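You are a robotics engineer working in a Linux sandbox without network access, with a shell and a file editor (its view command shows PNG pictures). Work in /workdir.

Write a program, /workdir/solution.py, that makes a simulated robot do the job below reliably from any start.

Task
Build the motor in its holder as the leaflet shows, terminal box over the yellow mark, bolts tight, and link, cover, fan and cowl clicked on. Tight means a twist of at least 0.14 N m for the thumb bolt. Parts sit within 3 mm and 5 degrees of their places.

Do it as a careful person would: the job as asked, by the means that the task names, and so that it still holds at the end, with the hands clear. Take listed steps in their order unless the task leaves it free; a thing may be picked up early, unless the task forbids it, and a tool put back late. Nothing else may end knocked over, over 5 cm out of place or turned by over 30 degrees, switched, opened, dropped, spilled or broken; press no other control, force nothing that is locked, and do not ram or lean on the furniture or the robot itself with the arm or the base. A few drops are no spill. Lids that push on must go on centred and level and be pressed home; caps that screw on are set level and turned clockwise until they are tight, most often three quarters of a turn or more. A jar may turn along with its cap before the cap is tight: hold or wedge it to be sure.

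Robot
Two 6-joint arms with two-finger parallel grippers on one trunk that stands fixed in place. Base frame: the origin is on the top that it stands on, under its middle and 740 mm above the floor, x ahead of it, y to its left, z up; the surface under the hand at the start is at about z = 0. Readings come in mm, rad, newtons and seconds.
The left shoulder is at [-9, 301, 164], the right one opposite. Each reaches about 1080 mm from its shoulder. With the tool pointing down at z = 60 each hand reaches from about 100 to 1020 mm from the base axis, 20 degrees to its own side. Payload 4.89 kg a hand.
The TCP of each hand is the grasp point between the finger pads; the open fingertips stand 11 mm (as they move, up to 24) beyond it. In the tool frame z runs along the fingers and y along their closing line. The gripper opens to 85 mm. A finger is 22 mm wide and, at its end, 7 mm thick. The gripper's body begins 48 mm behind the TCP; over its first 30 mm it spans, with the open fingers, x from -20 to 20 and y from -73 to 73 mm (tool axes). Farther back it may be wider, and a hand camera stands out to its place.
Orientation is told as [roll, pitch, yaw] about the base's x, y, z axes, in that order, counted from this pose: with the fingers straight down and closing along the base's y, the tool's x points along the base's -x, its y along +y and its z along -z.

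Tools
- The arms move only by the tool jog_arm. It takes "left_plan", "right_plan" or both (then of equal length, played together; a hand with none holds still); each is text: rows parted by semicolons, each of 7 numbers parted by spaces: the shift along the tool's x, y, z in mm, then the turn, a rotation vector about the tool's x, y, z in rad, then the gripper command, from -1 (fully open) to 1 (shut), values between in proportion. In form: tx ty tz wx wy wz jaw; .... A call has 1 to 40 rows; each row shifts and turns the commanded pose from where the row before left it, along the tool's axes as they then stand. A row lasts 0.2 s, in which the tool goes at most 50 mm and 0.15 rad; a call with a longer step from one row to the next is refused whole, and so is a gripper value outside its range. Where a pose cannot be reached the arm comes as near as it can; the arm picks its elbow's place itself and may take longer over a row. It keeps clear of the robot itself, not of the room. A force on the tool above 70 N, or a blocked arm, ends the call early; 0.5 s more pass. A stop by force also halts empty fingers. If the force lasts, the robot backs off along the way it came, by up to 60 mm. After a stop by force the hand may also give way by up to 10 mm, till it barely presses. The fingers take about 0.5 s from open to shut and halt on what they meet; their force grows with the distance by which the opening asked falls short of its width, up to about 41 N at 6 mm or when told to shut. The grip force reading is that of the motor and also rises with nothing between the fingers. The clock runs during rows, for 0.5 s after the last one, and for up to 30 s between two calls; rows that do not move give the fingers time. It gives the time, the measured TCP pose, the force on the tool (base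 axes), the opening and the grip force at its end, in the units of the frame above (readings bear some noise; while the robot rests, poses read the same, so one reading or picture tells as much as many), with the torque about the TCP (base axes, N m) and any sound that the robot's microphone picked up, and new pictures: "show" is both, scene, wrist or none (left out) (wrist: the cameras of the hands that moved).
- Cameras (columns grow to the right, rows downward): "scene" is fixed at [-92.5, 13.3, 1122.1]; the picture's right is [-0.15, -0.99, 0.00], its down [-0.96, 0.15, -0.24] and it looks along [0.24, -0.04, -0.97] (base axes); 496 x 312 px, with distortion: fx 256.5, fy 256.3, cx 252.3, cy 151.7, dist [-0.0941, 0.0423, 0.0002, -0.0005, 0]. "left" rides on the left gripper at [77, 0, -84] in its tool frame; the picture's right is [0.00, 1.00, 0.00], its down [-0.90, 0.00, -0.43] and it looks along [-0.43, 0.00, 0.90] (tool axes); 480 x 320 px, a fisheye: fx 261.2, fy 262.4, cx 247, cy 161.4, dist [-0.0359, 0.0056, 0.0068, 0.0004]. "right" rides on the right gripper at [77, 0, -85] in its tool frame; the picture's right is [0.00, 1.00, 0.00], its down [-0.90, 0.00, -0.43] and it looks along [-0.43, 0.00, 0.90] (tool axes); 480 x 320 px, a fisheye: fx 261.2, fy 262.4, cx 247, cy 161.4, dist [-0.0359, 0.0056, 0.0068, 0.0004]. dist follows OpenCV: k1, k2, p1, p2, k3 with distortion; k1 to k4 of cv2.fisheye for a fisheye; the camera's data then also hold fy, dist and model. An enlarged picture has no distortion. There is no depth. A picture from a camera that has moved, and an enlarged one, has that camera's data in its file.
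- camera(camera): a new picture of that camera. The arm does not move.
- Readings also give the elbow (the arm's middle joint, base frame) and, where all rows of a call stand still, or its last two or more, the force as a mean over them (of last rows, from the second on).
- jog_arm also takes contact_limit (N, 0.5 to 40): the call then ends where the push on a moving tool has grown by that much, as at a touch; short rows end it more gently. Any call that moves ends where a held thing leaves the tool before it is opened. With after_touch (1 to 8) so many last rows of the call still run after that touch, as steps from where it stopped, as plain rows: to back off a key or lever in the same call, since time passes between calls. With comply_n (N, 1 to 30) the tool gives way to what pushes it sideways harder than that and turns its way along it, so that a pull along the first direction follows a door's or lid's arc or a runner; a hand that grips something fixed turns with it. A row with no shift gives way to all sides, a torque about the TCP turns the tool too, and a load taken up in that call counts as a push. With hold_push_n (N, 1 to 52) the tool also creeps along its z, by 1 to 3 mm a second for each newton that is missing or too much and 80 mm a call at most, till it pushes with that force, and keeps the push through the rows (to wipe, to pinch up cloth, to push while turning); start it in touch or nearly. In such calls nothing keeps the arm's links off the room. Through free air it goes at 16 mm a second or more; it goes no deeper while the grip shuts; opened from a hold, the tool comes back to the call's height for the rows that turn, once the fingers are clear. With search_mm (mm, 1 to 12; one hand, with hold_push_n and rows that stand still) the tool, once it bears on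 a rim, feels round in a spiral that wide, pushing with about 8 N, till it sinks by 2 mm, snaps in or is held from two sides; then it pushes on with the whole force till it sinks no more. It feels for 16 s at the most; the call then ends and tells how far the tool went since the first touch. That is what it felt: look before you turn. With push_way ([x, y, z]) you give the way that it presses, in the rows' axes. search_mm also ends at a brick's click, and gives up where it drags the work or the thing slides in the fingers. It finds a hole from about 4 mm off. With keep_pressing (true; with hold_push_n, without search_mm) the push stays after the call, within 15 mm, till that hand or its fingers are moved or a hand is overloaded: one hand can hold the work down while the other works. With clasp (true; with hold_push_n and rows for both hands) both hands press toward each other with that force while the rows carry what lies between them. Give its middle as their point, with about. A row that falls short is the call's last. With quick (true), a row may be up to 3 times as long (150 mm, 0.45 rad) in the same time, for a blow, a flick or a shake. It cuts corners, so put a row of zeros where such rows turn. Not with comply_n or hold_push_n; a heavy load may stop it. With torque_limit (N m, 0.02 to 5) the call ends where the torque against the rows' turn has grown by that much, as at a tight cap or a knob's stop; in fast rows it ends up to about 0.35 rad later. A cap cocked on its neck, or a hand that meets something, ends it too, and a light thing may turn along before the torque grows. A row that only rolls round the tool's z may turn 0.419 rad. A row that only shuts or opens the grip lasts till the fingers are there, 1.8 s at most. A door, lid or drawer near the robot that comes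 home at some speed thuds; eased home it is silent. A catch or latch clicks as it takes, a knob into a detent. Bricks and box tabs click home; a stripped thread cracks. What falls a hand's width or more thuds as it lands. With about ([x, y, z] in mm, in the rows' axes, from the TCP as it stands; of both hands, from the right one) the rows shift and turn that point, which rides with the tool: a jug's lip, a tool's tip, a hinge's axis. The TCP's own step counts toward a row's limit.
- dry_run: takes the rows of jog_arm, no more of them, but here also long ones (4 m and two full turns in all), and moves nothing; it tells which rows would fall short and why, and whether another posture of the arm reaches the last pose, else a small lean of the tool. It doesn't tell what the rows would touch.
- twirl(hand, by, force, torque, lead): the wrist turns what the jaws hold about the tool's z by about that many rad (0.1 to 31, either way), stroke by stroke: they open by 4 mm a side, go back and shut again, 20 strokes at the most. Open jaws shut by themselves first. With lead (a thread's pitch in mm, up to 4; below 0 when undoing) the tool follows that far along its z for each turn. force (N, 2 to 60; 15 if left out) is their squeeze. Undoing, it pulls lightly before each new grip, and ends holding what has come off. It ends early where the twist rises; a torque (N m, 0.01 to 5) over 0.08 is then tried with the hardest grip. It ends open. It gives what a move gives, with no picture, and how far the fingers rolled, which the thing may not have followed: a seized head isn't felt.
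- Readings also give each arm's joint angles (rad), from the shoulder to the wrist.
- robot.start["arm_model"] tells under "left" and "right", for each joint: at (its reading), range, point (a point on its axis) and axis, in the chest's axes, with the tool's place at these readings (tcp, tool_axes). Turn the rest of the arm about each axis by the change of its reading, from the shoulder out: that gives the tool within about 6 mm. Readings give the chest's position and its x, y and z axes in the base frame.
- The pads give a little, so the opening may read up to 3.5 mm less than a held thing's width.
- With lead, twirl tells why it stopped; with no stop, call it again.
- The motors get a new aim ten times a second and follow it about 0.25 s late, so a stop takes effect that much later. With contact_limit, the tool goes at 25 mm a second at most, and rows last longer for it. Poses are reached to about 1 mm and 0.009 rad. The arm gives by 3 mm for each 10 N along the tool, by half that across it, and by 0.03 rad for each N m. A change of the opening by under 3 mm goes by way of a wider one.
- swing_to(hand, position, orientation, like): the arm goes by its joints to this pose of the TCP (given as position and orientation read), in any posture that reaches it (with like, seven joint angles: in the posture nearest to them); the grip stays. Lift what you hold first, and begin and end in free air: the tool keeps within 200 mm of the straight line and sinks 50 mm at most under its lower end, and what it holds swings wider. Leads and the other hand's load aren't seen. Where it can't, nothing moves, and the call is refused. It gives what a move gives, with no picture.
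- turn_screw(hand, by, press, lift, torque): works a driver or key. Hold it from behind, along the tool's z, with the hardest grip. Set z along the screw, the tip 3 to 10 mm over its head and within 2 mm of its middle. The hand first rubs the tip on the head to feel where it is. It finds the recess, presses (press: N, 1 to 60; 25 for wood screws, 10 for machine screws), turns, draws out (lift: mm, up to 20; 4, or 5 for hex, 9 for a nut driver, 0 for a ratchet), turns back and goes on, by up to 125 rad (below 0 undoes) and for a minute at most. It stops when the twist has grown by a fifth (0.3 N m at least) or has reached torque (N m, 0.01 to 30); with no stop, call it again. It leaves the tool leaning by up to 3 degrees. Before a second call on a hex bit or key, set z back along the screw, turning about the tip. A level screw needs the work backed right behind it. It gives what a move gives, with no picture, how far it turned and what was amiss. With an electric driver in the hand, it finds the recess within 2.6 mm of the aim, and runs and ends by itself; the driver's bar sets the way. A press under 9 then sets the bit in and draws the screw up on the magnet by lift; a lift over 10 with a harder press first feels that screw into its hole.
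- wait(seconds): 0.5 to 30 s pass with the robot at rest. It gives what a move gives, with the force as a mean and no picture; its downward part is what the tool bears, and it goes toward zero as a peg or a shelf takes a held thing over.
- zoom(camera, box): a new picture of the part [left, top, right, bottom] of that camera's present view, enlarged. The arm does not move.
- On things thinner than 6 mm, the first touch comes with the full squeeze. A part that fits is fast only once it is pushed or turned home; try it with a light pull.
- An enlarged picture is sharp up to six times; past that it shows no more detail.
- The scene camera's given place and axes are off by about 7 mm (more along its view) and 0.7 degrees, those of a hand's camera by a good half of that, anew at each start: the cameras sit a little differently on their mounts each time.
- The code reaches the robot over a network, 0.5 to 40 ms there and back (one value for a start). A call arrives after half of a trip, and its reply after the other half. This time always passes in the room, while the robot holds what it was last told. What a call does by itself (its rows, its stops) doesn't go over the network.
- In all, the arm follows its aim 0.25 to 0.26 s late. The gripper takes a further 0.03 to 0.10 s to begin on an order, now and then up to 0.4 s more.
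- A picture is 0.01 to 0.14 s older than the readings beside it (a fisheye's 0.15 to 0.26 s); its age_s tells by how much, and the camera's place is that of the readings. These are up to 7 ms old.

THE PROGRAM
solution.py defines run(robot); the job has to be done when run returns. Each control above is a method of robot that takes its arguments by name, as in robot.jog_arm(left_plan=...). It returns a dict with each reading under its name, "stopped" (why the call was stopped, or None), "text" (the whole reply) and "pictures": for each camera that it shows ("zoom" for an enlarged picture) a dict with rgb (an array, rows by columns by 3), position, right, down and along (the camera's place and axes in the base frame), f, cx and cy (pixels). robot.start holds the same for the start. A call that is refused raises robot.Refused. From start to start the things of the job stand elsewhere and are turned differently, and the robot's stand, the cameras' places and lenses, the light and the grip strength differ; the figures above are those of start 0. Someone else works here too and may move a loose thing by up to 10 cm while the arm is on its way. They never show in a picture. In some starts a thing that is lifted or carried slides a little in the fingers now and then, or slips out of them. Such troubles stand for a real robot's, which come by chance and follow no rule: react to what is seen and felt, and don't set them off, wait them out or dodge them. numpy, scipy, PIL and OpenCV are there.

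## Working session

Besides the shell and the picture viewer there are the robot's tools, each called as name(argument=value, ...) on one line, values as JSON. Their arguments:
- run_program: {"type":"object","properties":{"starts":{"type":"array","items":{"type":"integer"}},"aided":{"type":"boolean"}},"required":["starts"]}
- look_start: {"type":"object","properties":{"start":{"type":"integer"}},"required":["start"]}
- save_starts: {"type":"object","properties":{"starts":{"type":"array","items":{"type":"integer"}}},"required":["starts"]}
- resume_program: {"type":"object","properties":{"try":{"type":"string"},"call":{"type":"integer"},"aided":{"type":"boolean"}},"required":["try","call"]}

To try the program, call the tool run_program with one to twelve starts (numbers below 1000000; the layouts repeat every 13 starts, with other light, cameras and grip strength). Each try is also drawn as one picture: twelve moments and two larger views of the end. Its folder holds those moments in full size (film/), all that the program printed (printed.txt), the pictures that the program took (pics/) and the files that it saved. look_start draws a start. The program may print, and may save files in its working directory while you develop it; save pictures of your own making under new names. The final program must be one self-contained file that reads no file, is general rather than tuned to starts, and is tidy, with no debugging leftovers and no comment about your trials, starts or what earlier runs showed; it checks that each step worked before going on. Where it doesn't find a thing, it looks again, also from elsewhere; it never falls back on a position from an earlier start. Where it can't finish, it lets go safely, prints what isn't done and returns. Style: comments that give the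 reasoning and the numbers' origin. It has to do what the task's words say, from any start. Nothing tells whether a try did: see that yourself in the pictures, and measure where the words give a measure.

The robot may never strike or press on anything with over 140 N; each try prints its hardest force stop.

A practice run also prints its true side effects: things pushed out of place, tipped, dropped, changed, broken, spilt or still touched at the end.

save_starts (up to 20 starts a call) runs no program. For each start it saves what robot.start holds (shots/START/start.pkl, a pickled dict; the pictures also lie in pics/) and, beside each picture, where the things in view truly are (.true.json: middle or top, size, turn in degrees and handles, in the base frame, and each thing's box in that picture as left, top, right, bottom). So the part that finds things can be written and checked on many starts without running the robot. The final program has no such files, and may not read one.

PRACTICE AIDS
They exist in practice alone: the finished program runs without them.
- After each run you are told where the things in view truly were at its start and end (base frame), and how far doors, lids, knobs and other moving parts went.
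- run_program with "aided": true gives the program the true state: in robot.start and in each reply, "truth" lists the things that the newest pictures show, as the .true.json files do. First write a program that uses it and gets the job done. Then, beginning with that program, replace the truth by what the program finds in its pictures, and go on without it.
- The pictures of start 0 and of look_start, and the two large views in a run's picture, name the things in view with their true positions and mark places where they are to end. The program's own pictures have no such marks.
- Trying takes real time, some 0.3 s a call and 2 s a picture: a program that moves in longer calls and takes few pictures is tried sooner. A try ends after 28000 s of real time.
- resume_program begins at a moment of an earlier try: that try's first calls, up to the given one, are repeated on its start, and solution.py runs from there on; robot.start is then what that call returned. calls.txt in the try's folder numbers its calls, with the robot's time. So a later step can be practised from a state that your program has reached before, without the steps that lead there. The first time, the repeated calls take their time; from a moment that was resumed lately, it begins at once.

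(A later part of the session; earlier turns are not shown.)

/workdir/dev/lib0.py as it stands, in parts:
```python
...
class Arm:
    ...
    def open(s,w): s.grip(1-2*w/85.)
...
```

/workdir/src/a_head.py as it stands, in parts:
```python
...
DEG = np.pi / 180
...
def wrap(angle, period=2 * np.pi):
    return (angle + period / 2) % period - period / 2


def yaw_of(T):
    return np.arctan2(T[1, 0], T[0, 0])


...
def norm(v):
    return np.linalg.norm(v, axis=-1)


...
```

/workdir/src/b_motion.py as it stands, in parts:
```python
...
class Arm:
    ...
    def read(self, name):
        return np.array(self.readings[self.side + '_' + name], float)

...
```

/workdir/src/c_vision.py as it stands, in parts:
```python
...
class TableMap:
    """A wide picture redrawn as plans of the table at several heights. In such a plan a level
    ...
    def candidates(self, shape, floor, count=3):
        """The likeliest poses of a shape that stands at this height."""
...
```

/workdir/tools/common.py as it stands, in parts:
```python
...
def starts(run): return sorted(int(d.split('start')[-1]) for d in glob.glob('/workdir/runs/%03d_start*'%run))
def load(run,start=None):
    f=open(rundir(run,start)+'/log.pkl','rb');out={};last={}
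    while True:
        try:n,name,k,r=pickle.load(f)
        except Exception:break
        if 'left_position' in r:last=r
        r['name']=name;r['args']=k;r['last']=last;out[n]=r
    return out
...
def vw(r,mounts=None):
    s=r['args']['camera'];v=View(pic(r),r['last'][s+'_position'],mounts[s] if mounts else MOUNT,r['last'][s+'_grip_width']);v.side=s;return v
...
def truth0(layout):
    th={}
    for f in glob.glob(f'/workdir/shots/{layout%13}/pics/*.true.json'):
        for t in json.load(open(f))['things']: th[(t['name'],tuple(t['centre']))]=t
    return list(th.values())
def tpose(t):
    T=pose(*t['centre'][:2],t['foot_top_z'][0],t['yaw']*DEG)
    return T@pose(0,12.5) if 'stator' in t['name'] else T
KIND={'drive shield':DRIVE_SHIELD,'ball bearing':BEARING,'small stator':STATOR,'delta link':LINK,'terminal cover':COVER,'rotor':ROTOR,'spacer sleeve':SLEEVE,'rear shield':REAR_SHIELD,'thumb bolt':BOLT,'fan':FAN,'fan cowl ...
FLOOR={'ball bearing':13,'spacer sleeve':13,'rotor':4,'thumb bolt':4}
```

run_program(starts=[0,2,3,4,5,6,7,8,9,10,11,12], aided=true)

```text
start 0: the program ran to its end; ended at 23 s after 17 calls; force stops 0; side effects: none; picture: runs/021_start0/film.png
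truly, at the start (base frame, mm): drive shield middle [78.0, 100.0, 9.0], turned -81.0 degrees; ball bearing middle [273.0, 279.0, 17.0], turned -101.0 degrees; small stator middle [214.0, 134.0, 20.0], turned -71.0 degrees; rotor middle [343.0, -231.0, 58.0], turned -91.0 degrees; spacer sleeve middle [375.0, 260.0, 18.0], turned -101.0 degrees; ball bearing middle [324.0, 270.0, 17.0], turned -101.0 degrees; rear shield middle [74.0, -129.0, 13.0], turned -110.0 degrees; thumb bolt middle [344.0, -175.0, 42.0], turned -91.0 degrees; thumb bolt middle [342.0, -287.0, 42.0], turned -91.0 degrees; terminal cover middle [123.0, 265.0, 13.0], turned -126.0 degrees; fan middle [186.0, -231.0, 9.0], turned -96.0 degrees; fan cowl middle [232.0, -339.0, 13.0], turned -60.0 degrees; safety goggles middle [528.0, -490.0, 37.0], turned -105.0 degrees; leaflet middle [515.0, -84.0, 133.0], turned -87.0 degrees; drilled block middle [343.0, -231.0, 17.0], turned -91.0 degrees; bearing plate middle [324.0, 270.0, 9.0], turned -101.0 degrees
truly, at the end (base frame, mm): drive shield middle [78.0, 100.0, 9.0], turned -81.0 degrees; ball bearing middle [273.0, 279.0, 17.0], turned -101.0 degrees; small stator middle [214.0, 134.0, 20.0], turned -71.0 degrees; rotor middle [343.0, -231.0, 58.0], turned -91.0 degrees; spacer sleeve middle [375.0, 260.0, 18.0], turned -101.0 degrees; ball bearing middle [324.0, 270.0, 17.0], turned -101.0 degrees; rear shield middle [74.0, -129.0, 13.0], turned -110.0 degrees; thumb bolt middle [344.0, -175.0, 42.0], turned -91.0 degrees; thumb bolt middle [342.0, -287.0, 42.0], turned -91.0 degrees; terminal cover middle [123.0, 265.0, 13.0], turned -126.0 degrees; fan middle [186.0, -231.0, 9.0], turned -96.0 degrees; fan cowl middle [232.0,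 -339.0, 13.0], turned -60.0 degrees; drilled block middle [343.0, -231.0, 17.0], turned -91.0 degrees
real time 39 cpu 1

start 2: the program ran to its end; ended at 23 s after 17 calls; force stops 0; side effects: none; picture: runs/021_start2/film.png
truly, at the start (base frame, mm): drive shield middle [5.0, 111.0, 9.0], turned -87.0 degrees; ball bearing middle [280.0, 269.0, 17.0], turned -75.0 degrees; small stator middle [187.0, 140.0, 20.0], turned -55.0 degrees; rotor middle [306.0, -216.0, 58.0], turned -106.0 degrees; spacer sleeve middle [381.0, 295.0, 18.0], turned -75.0 degrees; ball bearing middle [330.0, 282.0, 17.0], turned -75.0 degrees; rear shield middle [28.0, -182.0, 13.0], turned -113.0 degrees; thumb bolt middle [322.0, -162.0, 42.0], turned -106.0 degrees; thumb bolt middle [290.0, -270.0, 42.0], turned -106.0 degrees; delta link middle [123.0, 303.0, 10.0], turned -51.0 degrees; terminal cover middle [144.0, 248.0, 13.0], turned -73.0 degrees; fan middle [131.0, -174.0, 9.0], turned -76.0 degrees; fan cowl middle [239.0, -375.0, 13.0], turned -94.0 degrees; safety goggles middle [528.0, -490.0, 37.0], turned -105.0 degrees; leaflet middle [514.0, -26.0, 133.0], turned -92.0 degrees
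truly, at the end (base frame, mm): drive shield middle [5.0, 111.0, 9.0], turned -87.0 degrees; ball bearing middle [280.0, 269.0, 17.0], turned -75.0 degrees; small stator middle [187.0, 140.0, 20.0], turned -55.0 degrees; rotor middle [306.0, -216.0, 58.0], turned -106.0 degrees; spacer sleeve middle [381.0, 295.0, 18.0], turned -75.0 degrees; ball bearing middle [330.0, 282.0, 17.0], turned -75.0 degrees; rear shield middle [28.0, -182.0, 13.0], turned -113.0 degrees; thumb bolt middle [322.0, -162.0, 42.0], turned -106.0 degrees; thumb bolt middle [290.0, -270.0, 42.0], turned -106.0 degrees; delta link middle [123.0, 303.0, 10.0], turned -51.0 degrees; terminal cover middle [144.0, 248.0, 13.0], turned -73.0 degrees; fan middle [131.0, -174.0, 9.0], turned -76.0 degrees; fan cowl middle [239.0, -375.0, 13.0], turned -94.0 degrees; drilled block middle [306.0, -216.0, 17.0], turned -106.0 degrees
real time 35 cpu 1

start 3: the program ran to its end; ended at 24 s after 17 calls; force stops 0; side effects: none; picture: runs/021_start3/film.png
truly, at the start (base frame, mm): drive shield middle [33.0, 140.0, 9.0], turned -96.0 degrees; ball bearing middle [228.0, 260.0, 17.0], turned -95.0 degrees; small stator middle [214.0, 134.0, 20.0], turned -64.0 degrees; rotor middle [324.0, -218.0, 58.0], turned -99.0 degrees; spacer sleeve middle [331.0, 251.0, 18.0], turned -95.0 degrees; ball bearing middle [279.0, 255.0, 17.0], turned -95.0 degrees; thumb bolt middle [333.0, -163.0, 42.0], turned -99.0 degrees; thumb bolt middle [315.0, -273.0, 42.0], turned -99.0 degrees; delta link middle [63.0, 248.0, 10.0], turned -93.0 degrees; terminal cover middle [124.0, 221.0, 13.0], turned -78.0 degrees; fan middle [168.0, -205.0, 9.0], turned -108.0 degrees; fan cowl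 middle [214.0, -317.0, 13.0], turned -56.0 degrees; leaflet middle [512.0, 2.0, 133.0], turned -96.0 degrees; safety goggles middle [528.0, -490.0, 37.0], turned -105.0 degrees; drilled block middle [324.0, -218.0, 17.0], turned -99.0 degrees
truly, at the end (base frame, mm): drive shield middle [33.0, 140.0, 9.0], turned -96.0 degrees; ball bearing middle [228.0, 260.0, 17.0], turned -95.0 degrees; small stator middle [214.0, 134.0, 20.0], turned -64.0 degrees; rotor middle [324.0, -218.0, 58.0], turned -99.0 degrees; spacer sleeve middle [331.0, 251.0, 18.0], turned -95.0 degrees; ball bearing middle [279.0, 255.0, 17.0], turned -95.0 degrees; rear shield middle [43.0, -215.0, 13.0], turned -70.0 degrees; thumb bolt middle [333.0, -163.0, 42.0], turned -99.0 degrees; thumb bolt middle [315.0, -273.0, 42.0], turned -99.0 degrees; delta link middle [63.0, 248.0, 10.0], turned -93.0 degrees; terminal cover middle [124.0, 221.0, 13.0], turned -78.0 degrees; fan middle [168.0, -205.0, 9.0], turned -108.0 degrees; fan cowl middle [214.0, -317.0, 13.0], turned -56.0 degrees; drilled block middle [324.0, -218.0, 17.0], turned -99.0 degrees
real time 40 cpu 1

start 4: the program ran to its end; ended at 24 s after 17 calls; force stops 0; side effects: none; picture: runs/021_start4/film.png
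truly, at the start (base frame, mm): drive shield middle [99.0, 143.0, 9.0], turned -77.0 degrees; ball bearing middle [222.0, 240.0, 17.0], turned -85.0 degrees; small stator middle [280.0, 119.0, 20.0], turned -76.0 degrees; rotor middle [351.0, -135.0, 58.0], turned -64.0 degrees; spacer sleeve middle [326.0, 249.0, 18.0], turned -85.0 degrees; ball bearing middle [274.0, 244.0, 17.0], turned -85.0 degrees; rear shield middle [20.0, -174.0, 13.0], turned -86.0 degrees; thumb bolt middle [327.0, -85.0, 42.0], turned -64.0 degrees; thumb bolt middle [376.0, -186.0, 42.0], turned -64.0 degrees; delta link middle [11.0, 184.0, 10.0], turned -48.0 degrees; terminal cover middle [39.0, 249.0, 13.0], turned -82.0 degrees; fan middle [205.0, -178.0, 9.0], turned -74.0 degrees; fan cowl middle [133.0, -292.0, 13.0], turned -92.0 degrees; leaflet middle [531.0, -22.0, 133.0], turned -89.0 degrees; safety goggles middle [528.0, -490.0, 37.0], turned -105.0 degrees; drilled block middle [351.0, -135.0, 17.0], turned -64.0 degrees
truly, at the end (base frame, mm): drive shield middle [99.0, 143.0, 9.0], turned -77.0 degrees; ball bearing middle [222.0, 240.0, 17.0], turned -85.0 degrees; small stator middle [280.0, 119.0, 20.0], turned -76.0 degrees; rotor middle [351.0, -135.0, 58.0], turned -64.0 degrees; spacer sleeve middle [326.0, 249.0, 18.0], turned -85.0 degrees; ball bearing middle [274.0, 244.0, 17.0], turned -85.0 degrees; rear shield middle [20.0, -174.0, 13.0], turned -86.0 degrees; thumb bolt middle [327.0, -85.0, 42.0], turned -64.0 degrees; thumb bolt middle [376.0, -186.0, 42.0], turned -64.0 degrees; delta link middle [11.0, 184.0, 10.0], turned -48.0 degrees; terminal cover middle [39.0, 249.0, 13.0], turned -82.0 degrees; fan middle [205.0, -178.0, 9.0], turned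 -74.0 degrees; fan cowl middle [133.0, -292.0, 13.0], turned -92.0 degrees; drilled block middle [351.0, -135.0, 17.0], turned -64.0 degrees
real time 40 cpu 1

start 5: the program ran to its end; ended at 24 s after 17 calls; force stops 0; side effects: none; picture: runs/021_start5/film.png
truly, at the start (base frame, mm): drive shield middle [115.0, 101.0, 9.0], turned -64.0 degrees; ball bearing middle [249.0, 248.0, 17.0], turned -66.0 degrees; small stator middle [247.0, 118.0, 20.0], turned -85.0 degrees; rotor middle [253.0, -204.0, 58.0], turned -76.0 degrees; spacer sleeve middle [344.0, 290.0, 18.0], turned -66.0 degrees; ball bearing middle [297.0, 269.0, 17.0], turned -66.0 degrees; rear shield middle [36.0, -200.0, 13.0], turned -78.0 degrees; thumb bolt middle [239.0, -150.0, 42.0], turned -76.0 degrees; thumb bolt middle [266.0, -258.0, 42.0], turned -76.0 degrees; delta link middle [18.0, 145.0, 10.0], turned -103.0 degrees; terminal cover middle [115.0, 259.0, 13.0], turned -86.0 degrees; fan middle [156.0, -214.0, 9.0], turned -54.0 degrees; fan cowl middle [175.0, -349.0, 13.0], turned -61.0 degrees; leaflet middle [478.0, -57.0, 133.0], turned -77.0 degrees; safety goggles middle [528.0, -490.0, 37.0], turned -105.0 degrees; drilled block middle [253.0, -204.0, 17.0], turned -76.0 degrees
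truly, at the end (base frame, mm): drive shield middle [115.0, 101.0, 9.0], turned -64.0 degrees; ball bearing middle [249.0, 248.0, 17.0], turned -66.0 degrees; small stator middle [247.0, 118.0, 20.0], turned -85.0 degrees; rotor middle [253.0, -204.0, 58.0], turned -76.0 degrees; spacer sleeve middle [344.0, 290.0, 18.0], turned -66.0 degrees; ball bearing middle [297.0, 269.0, 17.0], turned -66.0 degrees; rear shield middle [36.0, -200.0, 13.0], turned -78.0 degrees; thumb bolt middle [239.0, -150.0, 42.0], turned -76.0 degrees; thumb bolt middle [266.0, -258.0, 42.0], turned -76.0 degrees; delta link middle [18.0, 145.0, 10.0], turned -103.0 degrees; terminal cover middle [115.0, 259.0, 13.0], turned -86.0 degrees; fan middle [156.0, -214.0, 9.0], turned -54.0 degrees; fan cowl middle [175.0, -349.0, 13.0], turned -61.0 degrees; drilled block middle [253.0, -204.0, 17.0], turned -76.0 degrees
real time 34 cpu 1

start 6: the program ran to its end; ended at 24 s after 17 calls; force stops 0; side effects: none; picture: runs/021_start6/film.png
truly, at the start (base frame, mm): drive shield middle [25.0, 166.0, 9.0], turned -109.0 degrees; ball bearing middle [191.0, 340.0, 17.0], turned -87.0 degrees; small stator middle [207.0, 181.0, 20.0], turned -73.0 degrees; rotor middle [348.0, -92.0, 58.0], turned -82.0 degrees; spacer sleeve middle [295.0, 345.0, 18.0], turned -87.0 degrees; ball bearing middle [243.0, 342.0, 17.0], turned -87.0 degrees; rear shield middle [13.0, -171.0, 13.0], turned -104.0 degrees; thumb bolt middle [340.0, -36.0, 42.0], turned -82.0 degrees; thumb bolt middle [355.0, -147.0, 42.0], turned -82.0 degrees; delta link middle [118.0, 203.0, 10.0], turned -104.0 degrees; fan middle [120.0, -172.0, 9.0], turned -127.0 degrees; fan cowl middle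 [234.0, -317.0, 13.0], turned -89.0 degrees; leaflet middle [504.0, -1.0, 133.0], turned -88.0 degrees; safety goggles middle [528.0, -440.0, 37.0], turned -105.0 degrees; drilled block middle [347.0, -92.0, 17.0], turned -82.0 degrees
truly, at the end (base frame, mm): drive shield middle [25.0, 166.0, 9.0], turned -109.0 degrees; ball bearing middle [191.0, 340.0, 17.0], turned -87.0 degrees; small stator middle [207.0, 181.0, 20.0], turned -73.0 degrees; rotor middle [348.0, -92.0, 58.0], turned -82.0 degrees; spacer sleeve middle [295.0, 345.0, 18.0], turned -87.0 degrees; ball bearing middle [243.0, 342.0, 17.0], turned -87.0 degrees; rear shield middle [13.0, -171.0, 13.0], turned -104.0 degrees; thumb bolt middle [340.0, -36.0, 42.0], turned -82.0 degrees; thumb bolt middle [355.0, -147.0, 42.0], turned -82.0 degrees; delta link middle [118.0, 203.0, 10.0], turned -104.0 degrees; terminal cover middle [86.0, 292.0, 13.0], turned -81.0 degrees; fan middle [120.0, -172.0, 9.0], turned -127.0 degrees; fan cowl middle [234.0, -317.0, 13.0], turned -89.0 degrees; drilled block middle [347.0, -92.0, 17.0], turned -82.0 degrees
real time 40 cpu 1

start 7: the program ran to its end; ended at 24 s after 17 calls; force stops 0; side effects: none; picture: runs/021_start7/film.png
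truly, at the start (base frame, mm): drive shield middle [66.0, 153.0, 9.0], turned -70.0 degrees; ball bearing middle [201.0, 392.0, 17.0], turned -89.0 degrees; small stator middle [218.0, 221.0, 20.0], turned -72.0 degrees; rotor middle [279.0, -54.0, 58.0], turned -127.0 degrees; spacer sleeve middle [305.0, 395.0, 18.0], turned -89.0 degrees; ball bearing middle [253.0, 393.0, 17.0], turned -89.0 degrees; rear shield middle [59.0, -111.0, 13.0], turned -109.0 degrees; thumb bolt middle [313.0, -9.0, 42.0], turned -127.0 degrees; thumb bolt middle [246.0, -99.0, 42.0], turned -127.0 degrees; delta link middle [137.0, 254.0, 10.0], turned -60.0 degrees; terminal cover middle [126.0, 304.0, 13.0], turned -78.0 degrees; fan middle [155.0, -147.0, 9.0], turned -65.0 degrees; fan cowl middle [183.0, -267.0, 13.0], turned -121.0 degrees; leaflet middle [478.0, 138.0, 133.0], turned -94.0 degrees; safety goggles middle [528.0, -390.0, 37.0], turned -105.0 degrees; drilled block middle [279.0, -54.0, 17.0], turned -127.0 degrees
truly, at the end (base frame, mm): drive shield middle [66.0, 153.0, 9.0], turned -70.0 degrees; ball bearing middle [201.0, 392.0, 17.0], turned -89.0 degrees; small stator middle [218.0, 221.0, 20.0], turned -72.0 degrees; rotor middle [279.0, -54.0, 58.0], turned -127.0 degrees; spacer sleeve middle [305.0, 395.0, 18.0], turned -89.0 degrees; ball bearing middle [253.0, 393.0, 17.0], turned -89.0 degrees; rear shield middle [59.0, -111.0, 13.0], turned -109.0 degrees; thumb bolt middle [313.0, -9.0, 42.0], turned -127.0 degrees; thumb bolt middle [246.0, -99.0, 42.0], turned -127.0 degrees; delta link middle [137.0, 254.0, 10.0], turned -60.0 degrees; terminal cover middle [126.0, 304.0, 13.0], turned -78.0 degrees; fan middle [155.0, -147.0, 9.0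], turned -65.0 degrees; fan cowl middle [183.0, -267.0, 13.0], turned -121.0 degrees; drilled block middle [279.0, -54.0, 17.0], turned -127.0 degrees
real time 33 cpu 0

start 8: the program ran to its end; ended at 24 s after 17 calls; force stops 0; side effects: none; picture: runs/021_start8/film.png
truly, at the start (base frame, mm): drive shield middle [174.0, 227.0, 9.0], turned -109.0 degrees; ball bearing middle [249.0, 363.0, 17.0], turned -91.0 degrees; small stator middle [290.0, 256.0, 20.0], turned -92.0 degrees; rotor middle [284.0, -159.0, 58.0], turned -117.0 degrees; spacer sleeve middle [353.0, 361.0, 18.0], turned -91.0 degrees; ball bearing middle [301.0, 362.0, 17.0], turned -91.0 degrees; rear shield middle [77.0, -121.0, 13.0], turned -99.0 degrees; thumb bolt middle [309.0, -109.0, 42.0], turned -117.0 degrees; thumb bolt middle [259.0, -209.0, 42.0], turned -117.0 degrees; terminal cover middle [18.0, 219.0, 13.0], turned -85.0 degrees; fan middle [174.0, -66.0, 9.0], turned -84.0 degrees; fan cowl middle [33.0, -235.0, 13.0], turned -78.0 degrees; safety goggles middle [528.0, -390.0, 37.0], turned -105.0 degrees; leaflet middle [497.0, 1.0, 133.0], turned -86.0 degrees; bearing plate middle [301.0, 362.0, 9.0], turned -91.0 degrees; drilled block middle [284.0, -159.0, 17.0], turned -117.0 degrees
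truly, at the end (base frame, mm): drive shield middle [174.0, 227.0, 9.0], turned -109.0 degrees; ball bearing middle [249.0, 363.0, 17.0], turned -91.0 degrees; small stator middle [290.0, 256.0, 20.0], turned -92.0 degrees; rotor middle [284.0, -159.0, 58.0], turned -117.0 degrees; spacer sleeve middle [353.0, 361.0, 18.0], turned -91.0 degrees; ball bearing middle [301.0, 362.0, 17.0], turned -91.0 degrees; rear shield middle [77.0, -121.0, 13.0], turned -99.0 degrees; thumb bolt middle [309.0, -109.0, 42.0], turned -117.0 degrees; thumb bolt middle [259.0, -209.0, 42.0], turned -117.0 degrees; delta link middle [36.0, 267.0, 10.0], turned -79.0 degrees; terminal cover middle [18.0, 219.0, 13.0], turned -85.0 degrees; fan middle [174.0, -66.0, 9.0], turned -84.0 degrees; fan cowl middle [33.0, -235.0, 13.0], turned -78.0 degrees; drilled block middle [284.0, -159.0, 17.0], turned -117.0 degrees
real time 36 cpu 1

start 9: the program ran to its end; ended at 23 s after 17 calls; force stops 0; side effects: none; picture: runs/021_start9/film.png
truly, at the start (base frame, mm): drive shield middle [7.0, 135.0, 9.0], turned -43.0 degrees; ball bearing middle [139.0, 275.0, 17.0], turned -77.0 degrees; small stator middle [231.0, 137.0, 20.0], turned -104.0 degrees; rotor middle [332.0, -167.0, 58.0], turned -83.0 degrees; spacer sleeve middle [240.0, 298.0, 18.0], turned -77.0 degrees; ball bearing middle [189.0, 287.0, 17.0], turned -77.0 degrees; rear shield middle [2.0, -144.0, 13.0], turned -119.0 degrees; thumb bolt middle [325.0, -112.0, 42.0], turned -83.0 degrees; thumb bolt middle [338.0, -223.0, 42.0], turned -83.0 degrees; delta link middle [9.0, 221.0, 10.0], turned -59.0 degrees; terminal cover middle [148.0, 124.0, 13.0], turned -66.0 degrees; fan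 middle [230.0, -125.0, 9.0], turned -121.0 degrees; fan cowl middle [185.0, -346.0, 13.0], turned -84.0 degrees; leaflet middle [481.0, -10.0, 133.0], turned -91.0 degrees; safety goggles middle [478.0, -490.0, 37.0], turned -105.0 degrees; drilled block middle [332.0, -167.0, 17.0], turned -83.0 degrees
truly, at the end (base frame, mm): drive shield middle [7.0, 135.0, 9.0], turned -43.0 degrees; ball bearing middle [139.0, 275.0, 17.0], turned -77.0 degrees; small stator middle [231.0, 137.0, 20.0], turned -104.0 degrees; rotor middle [332.0, -167.0, 58.0], turned -83.0 degrees; spacer sleeve middle [240.0, 298.0, 18.0], turned -77.0 degrees; ball bearing middle [189.0, 287.0, 17.0], turned -77.0 degrees; rear shield middle [2.0, -144.0, 13.0], turned -119.0 degrees; thumb bolt middle [325.0, -112.0, 42.0], turned -83.0 degrees; thumb bolt middle [338.0, -223.0, 42.0], turned -83.0 degrees; delta link middle [9.0, 221.0, 10.0], turned -59.0 degrees; terminal cover middle [148.0, 124.0, 13.0], turned -66.0 degrees; fan middle [230.0, -125.0, 9.0], turned -121.0 degrees; fan cowl middle [185.0, -346.0, 13.0], turned -84.0 degrees; drilled block middle [332.0, -167.0, 17.0], turned -83.0 degrees
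real time 36 cpu 1

start 10: the program ran to its end; ended at 23 s after 17 calls; force stops 0; side effects: none; picture: runs/021_start10/film.png
truly, at the start (base frame, mm): drive shield middle [150.0, 128.0, 9.0], turned -66.0 degrees; ball bearing middle [223.0, 299.0, 17.0], turned -81.0 degrees; small stator middle [265.0, 162.0, 20.0], turned -82.0 degrees; rotor middle [281.0, -251.0, 58.0], turned -115.0 degrees; spacer sleeve middle [325.0, 315.0, 18.0], turned -81.0 degrees; ball bearing middle [274.0, 307.0, 17.0], turned -81.0 degrees; rear shield middle [25.0, -142.0, 13.0], turned -122.0 degrees; thumb bolt middle [305.0, -200.0, 42.0], turned -115.0 degrees; thumb bolt middle [257.0, -301.0, 42.0], turned -115.0 degrees; delta link middle [17.0, 166.0, 10.0], turned -84.0 degrees; terminal cover middle [148.0, 220.0, 13.0], turned -105.0 degrees; fan middle [135.0, -173.0, 9.0], turned -67.0 degrees; fan cowl middle [90.0, -287.0, 13.0], turned -88.0 degrees; leaflet middle [508.0, -43.0, 133.0], turned -88.0 degrees; safety goggles middle [528.0, -490.0, 37.0], turned -105.0 degrees; drilled block middle [281.0, -251.0, 17.0], turned -115.0 degrees
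truly, at the end (base frame, mm): drive shield middle [150.0, 128.0, 9.0], turned -66.0 degrees; ball bearing middle [223.0, 299.0, 17.0], turned -81.0 degrees; small stator middle [265.0, 162.0, 20.0], turned -82.0 degrees; rotor middle [281.0, -251.0, 58.0], turned -115.0 degrees; spacer sleeve middle [325.0, 315.0, 18.0], turned -81.0 degrees; ball bearing middle [274.0, 307.0, 17.0], turned -81.0 degrees; rear shield middle [25.0, -142.0, 13.0], turned -122.0 degrees; thumb bolt middle [305.0, -200.0, 42.0], turned -115.0 degrees; thumb bolt middle [257.0, -301.0, 42.0], turned -115.0 degrees; delta link middle [17.0, 166.0, 10.0], turned -84.0 degrees; terminal cover middle [148.0, 220.0, 13.0], turned -105.0 degrees; fan middle [135.0, -173.0, 9.0], turned -67.0 degrees; fan cowl middle [90.0, -287.0, 13.0], turned -88.0 degrees; drilled block middle [281.0, -251.0, 17.0], turned -115.0 degrees
real time 34 cpu 1

start 11: the program ran to its end; ended at 24 s after 17 calls; force stops 0; side effects: none; picture: runs/021_start11/film.png
truly, at the start (base frame, mm): drive shield middle [258.0, -54.0, 9.0], turned 126.0 degrees; ball bearing middle [87.0, -173.0, 17.0], turned 95.0 degrees; small stator middle [114.0, -50.0, 20.0], turned 99.0 degrees; rotor middle [4.0, 207.0, 58.0], turned 83.0 degrees; spacer sleeve middle [-17.0, -183.0, 18.0], turned 95.0 degrees; ball bearing middle [35.0, -178.0, 17.0], turned 95.0 degrees; rear shield middle [286.0, 276.0, 13.0], turned 73.0 degrees; thumb bolt middle [-3.0, 151.0, 42.0], turned 83.0 degrees; thumb bolt middle [11.0, 262.0, 42.0], turned 83.0 degrees; delta link middle [216.0, -212.0, 10.0], turned 104.0 degrees; terminal cover middle [209.0, -164.0, 13.0], turned 93.0 degrees; fan middle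 [160.0, 277.0, 9.0], turned 120.0 degrees; fan cowl middle [228.0, 441.0, 13.0], turned 111.0 degrees
truly, at the end (base frame, mm): drive shield middle [258.0, -54.0, 9.0], turned 126.0 degrees; ball bearing middle [87.0, -173.0, 17.0], turned 95.0 degrees; small stator middle [114.0, -50.0, 20.0], turned 99.0 degrees; rotor middle [4.0, 207.0, 58.0], turned 83.0 degrees; spacer sleeve middle [-17.0, -183.0, 18.0], turned 95.0 degrees; ball bearing middle [35.0, -178.0, 17.0], turned 95.0 degrees; rear shield middle [286.0, 276.0, 13.0], turned 73.0 degrees; thumb bolt middle [-3.0, 151.0, 42.0], turned 83.0 degrees; thumb bolt middle [11.0, 262.0, 42.0], turned 83.0 degrees; delta link middle [216.0, -212.0, 10.0], turned 104.0 degrees; terminal cover middle [209.0, -164.0, 13.0], turned 93.0 degrees; fan middle [160.0, 277.0, 9.0], turned 120.0 degrees; fan cowl middle [228.0, 441.0, 13.0], turned 111.0 degrees; bearing plate middle [35.0, -178.0, 9.0], turned 95.0 degrees
real time 34 cpu 0

start 12: the program ran to its end; ended at 24 s after 17 calls; force stops 0; side effects: none; picture: runs/021_start12/film.png
truly, at the start (base frame, mm): drive shield middle [35.0, 127.0, 9.0], turned -66.0 degrees; ball bearing middle [270.0, 216.0, 17.0], turned -72.0 degrees; small stator middle [172.0, 156.0, 20.0], turned -95.0 degrees; rotor middle [268.0, -234.0, 58.0], turned -83.0 degrees; spacer sleeve middle [369.0, 248.0, 18.0], turned -72.0 degrees; ball bearing middle [319.0, 232.0, 17.0], turned -72.0 degrees; rear shield middle [14.0, -116.0, 13.0], turned -106.0 degrees; thumb bolt middle [261.0, -179.0, 42.0], turned -83.0 degrees; thumb bolt middle [275.0, -290.0, 42.0], turned -83.0 degrees; terminal cover middle [162.0, 267.0, 13.0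], turned -123.0 degrees; fan middle [166.0, -213.0, 9.0], turned -103.0 degrees; fan cowl middle [66.0, -247.0, 13.0], turned -66.0 degrees; leaflet middle [459.0, -98.0, 133.0], turned -96.0 degrees; safety goggles middle [528.0, -490.0, 37.0], turned -105.0 degrees; bearing plate middle [319.0, 232.0, 9.0], turned -72.0 degrees; drilled block middle [268.0, -234.0, 17.0], turned -83.0 degrees
truly, at the end (base frame, mm): drive shield middle [35.0, 127.0, 9.0], turned -66.0 degrees; ball bearing middle [270.0, 216.0, 17.0], turned -72.0 degrees; small stator middle [172.0, 156.0, 20.0], turned -95.0 degrees; rotor middle [268.0, -234.0, 58.0], turned -83.0 degrees; spacer sleeve middle [369.0, 248.0, 18.0], turned -72.0 degrees; ball bearing middle [319.0, 232.0, 17.0], turned -72.0 degrees; rear shield middle [14.0, -116.0, 13.0], turned -106.0 degrees; thumb bolt middle [261.0, -179.0, 42.0], turned -83.0 degrees; thumb bolt middle [275.0, -290.0, 42.0], turned -83.0 degrees; delta link middle [64.0, 267.0, 10.0], turned -50.0 degrees; terminal cover middle [162.0, 267.0, 13.0], turned -123.0 degrees; fan middle [166.0, -213.0, 9.0], turned -103.0 degrees; fan cowl middle [66.0, -247.0, 13.0], turned -66.0 degrees; drilled block middle [268.0, -234.0, 17.0], turned -83.0 degrees; leaflet middle [459.0, -98.0, 133.0], turned -96.0 degrees
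real time 33 cpu 0
```

```bash
cd /workdir; stat -c '%y %n' runs/021*/out.txt | sort | cut -c12-19,36- | tr '\n' ' '; cat > tmp/det.py <<'E'
exec(open('/workdir/tools/common.py').read())
from multiprocessing import Pool
MID=[(x,y*s) for s in (-1,1) for y in (70,-270) for x in (70,310)]
def one(s):
    L=load(21,s);V=[vw(r) for r in L.values() if r['name']=='zoom']
    th={(t['name'],tuple(t['centre'])):t for r in L.values() for t in r.get('truth',[])}
    th.update({(t['name'],tuple(t['centre'])):t for t in truth0(s)})
    out={k:[] for k in KIND};t=time.process_time()
    for i,(v,m) in enumerate(zip(V,MID)):
        M=TableMap(v,m,230)
        for k,sh in KIND.items(): out[k]+=[(a,T,i) for a,T in M.candidates(sh,FLOOR.get(k,0))]
    return s,out,list(th.values()),time.process_time()-t
if __name__=='__main__':
    cv2.setNumThreads(1)
    with Pool(2) as p:R=p.map(one,starts(21))
    pickle.dump(R,open('/workdir/tmp/det.pkl','wb'));print('cpu',R[0][3])
    for k in KIND:
        row=[]
        for s,out,th,_ in R:
            tr=[tpose(t) for t in th if t['name']==k] or [max(out[k],key=lambda c:c[0])[1]]
            hit=lambda T,P:norm((T-P)[:2,3])<16 and (not KIND[k].period or abs(wrap(yaw_of(T)-yaw_of(P),KIND[k].period*DEG))<.3)
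            good=min(max([a for a,T,i in out[k] if hit(T,P)]+[0]) for P in tr);bad=max([a for a,T,i in out[k] if not any(hit(T,P) for P in tr)]+[0])
            row.append('%2d/%2d%s'%(good*100,bad*100,'!' if bad>good*.8 else ' '))
        print('%-14s'%k,' '.join(row))
E
OMP_NUM_THREADS=1 python3 tmp/det.py; free -g | head -2
```

```text
15:22:41 runs/021_start5/out.txt 15:22:43 runs/021_start8/out.txt 15:22:46 runs/021_start0/out.txt 15:22:47 runs/021_start4/out.txt 15:23:04 runs/021_start2/out.txt 15:23:07 runs/021_start9/out.txt 15:23:12 runs/021_start6/out.txt 15:23:12 runs/021_start3/out.txt 15:23:29 runs/021_start7/out.txt 15:23:30 runs/021_start12/out.txt 15:23:31 runs/021_start11/out.txt 15:23:31 runs/021_start10/out.txt 
Still running in the background as job /tmp/bash_jobs.1000/60487a6d8eff (pid 2959).
```

```bash
kill -- -$(cat /tmp/bash_jobs.1000/60487a6d8eff/pid) 2>&1; sleep 1; ps aux --sort=-%cpu | head -8; free -m; cd /workdir; wc -l src/*.py dev/*.py tools/*.py
```

```text
USER       PID %CPU %MEM    VSZ   RSS TTY      STAT START   TIME COMMAND
agent     2979  6.2  0.0      0     0 ?        Z    15:27   0:32 [python3.13] <defunct>
root      2978  0.3  0.0      0     0 ?        I    15:26   0:01 [kdamond.0]
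root         1  0.2  0.3  66020 13496 ?        S<Ll 13:29   0:18 /process_api --firecracker-init --addr 0.0.0.0:2024 --max-ws-buffer-size 32768 --block-local-connections --log-vsock-port 5002 --control-vsock-port 5001 --listen-vsock-port 2024 --tcp-readiness-only --auth-required
root        51  0.1  0.0      0     0 ?        S    13:29   0:14 [kswapd0]
agent     2967  0.0  0.0      0     0 ?        Z    15:25   0:00 [python3.13] <defunct>
root      2752  0.0  0.0      0     0 ?        I    15:22   0:00 [kworker/1:0-mm_percpu_wq]
               total        used        free      shared  buff/cache   available
Mem:            3984         277        3800          13          62        3707
Swap:              0           0           0
   75 src/a_head.py
  209 src/b_motion.py
  314 src/c_vision.py
   72 src/d_parts.py
   34 dev/dbg.py
   18 dev/e1.py
   13 dev/e2.py
   20 dev/e3.py
   23 dev/e4.py
   26 dev/e5.py
   49 dev/e6.py
   76 dev/e7.py
    7 dev/e7a.py
    4 dev/e7b.py
   17 dev/e8.py
   14 dev/e9.py
   71 dev/lib0.py
    5 dev/quiet.py
   41 tools/common.py
   78 tools/geo.py
   14 tools/mont.py
 1180 total
```

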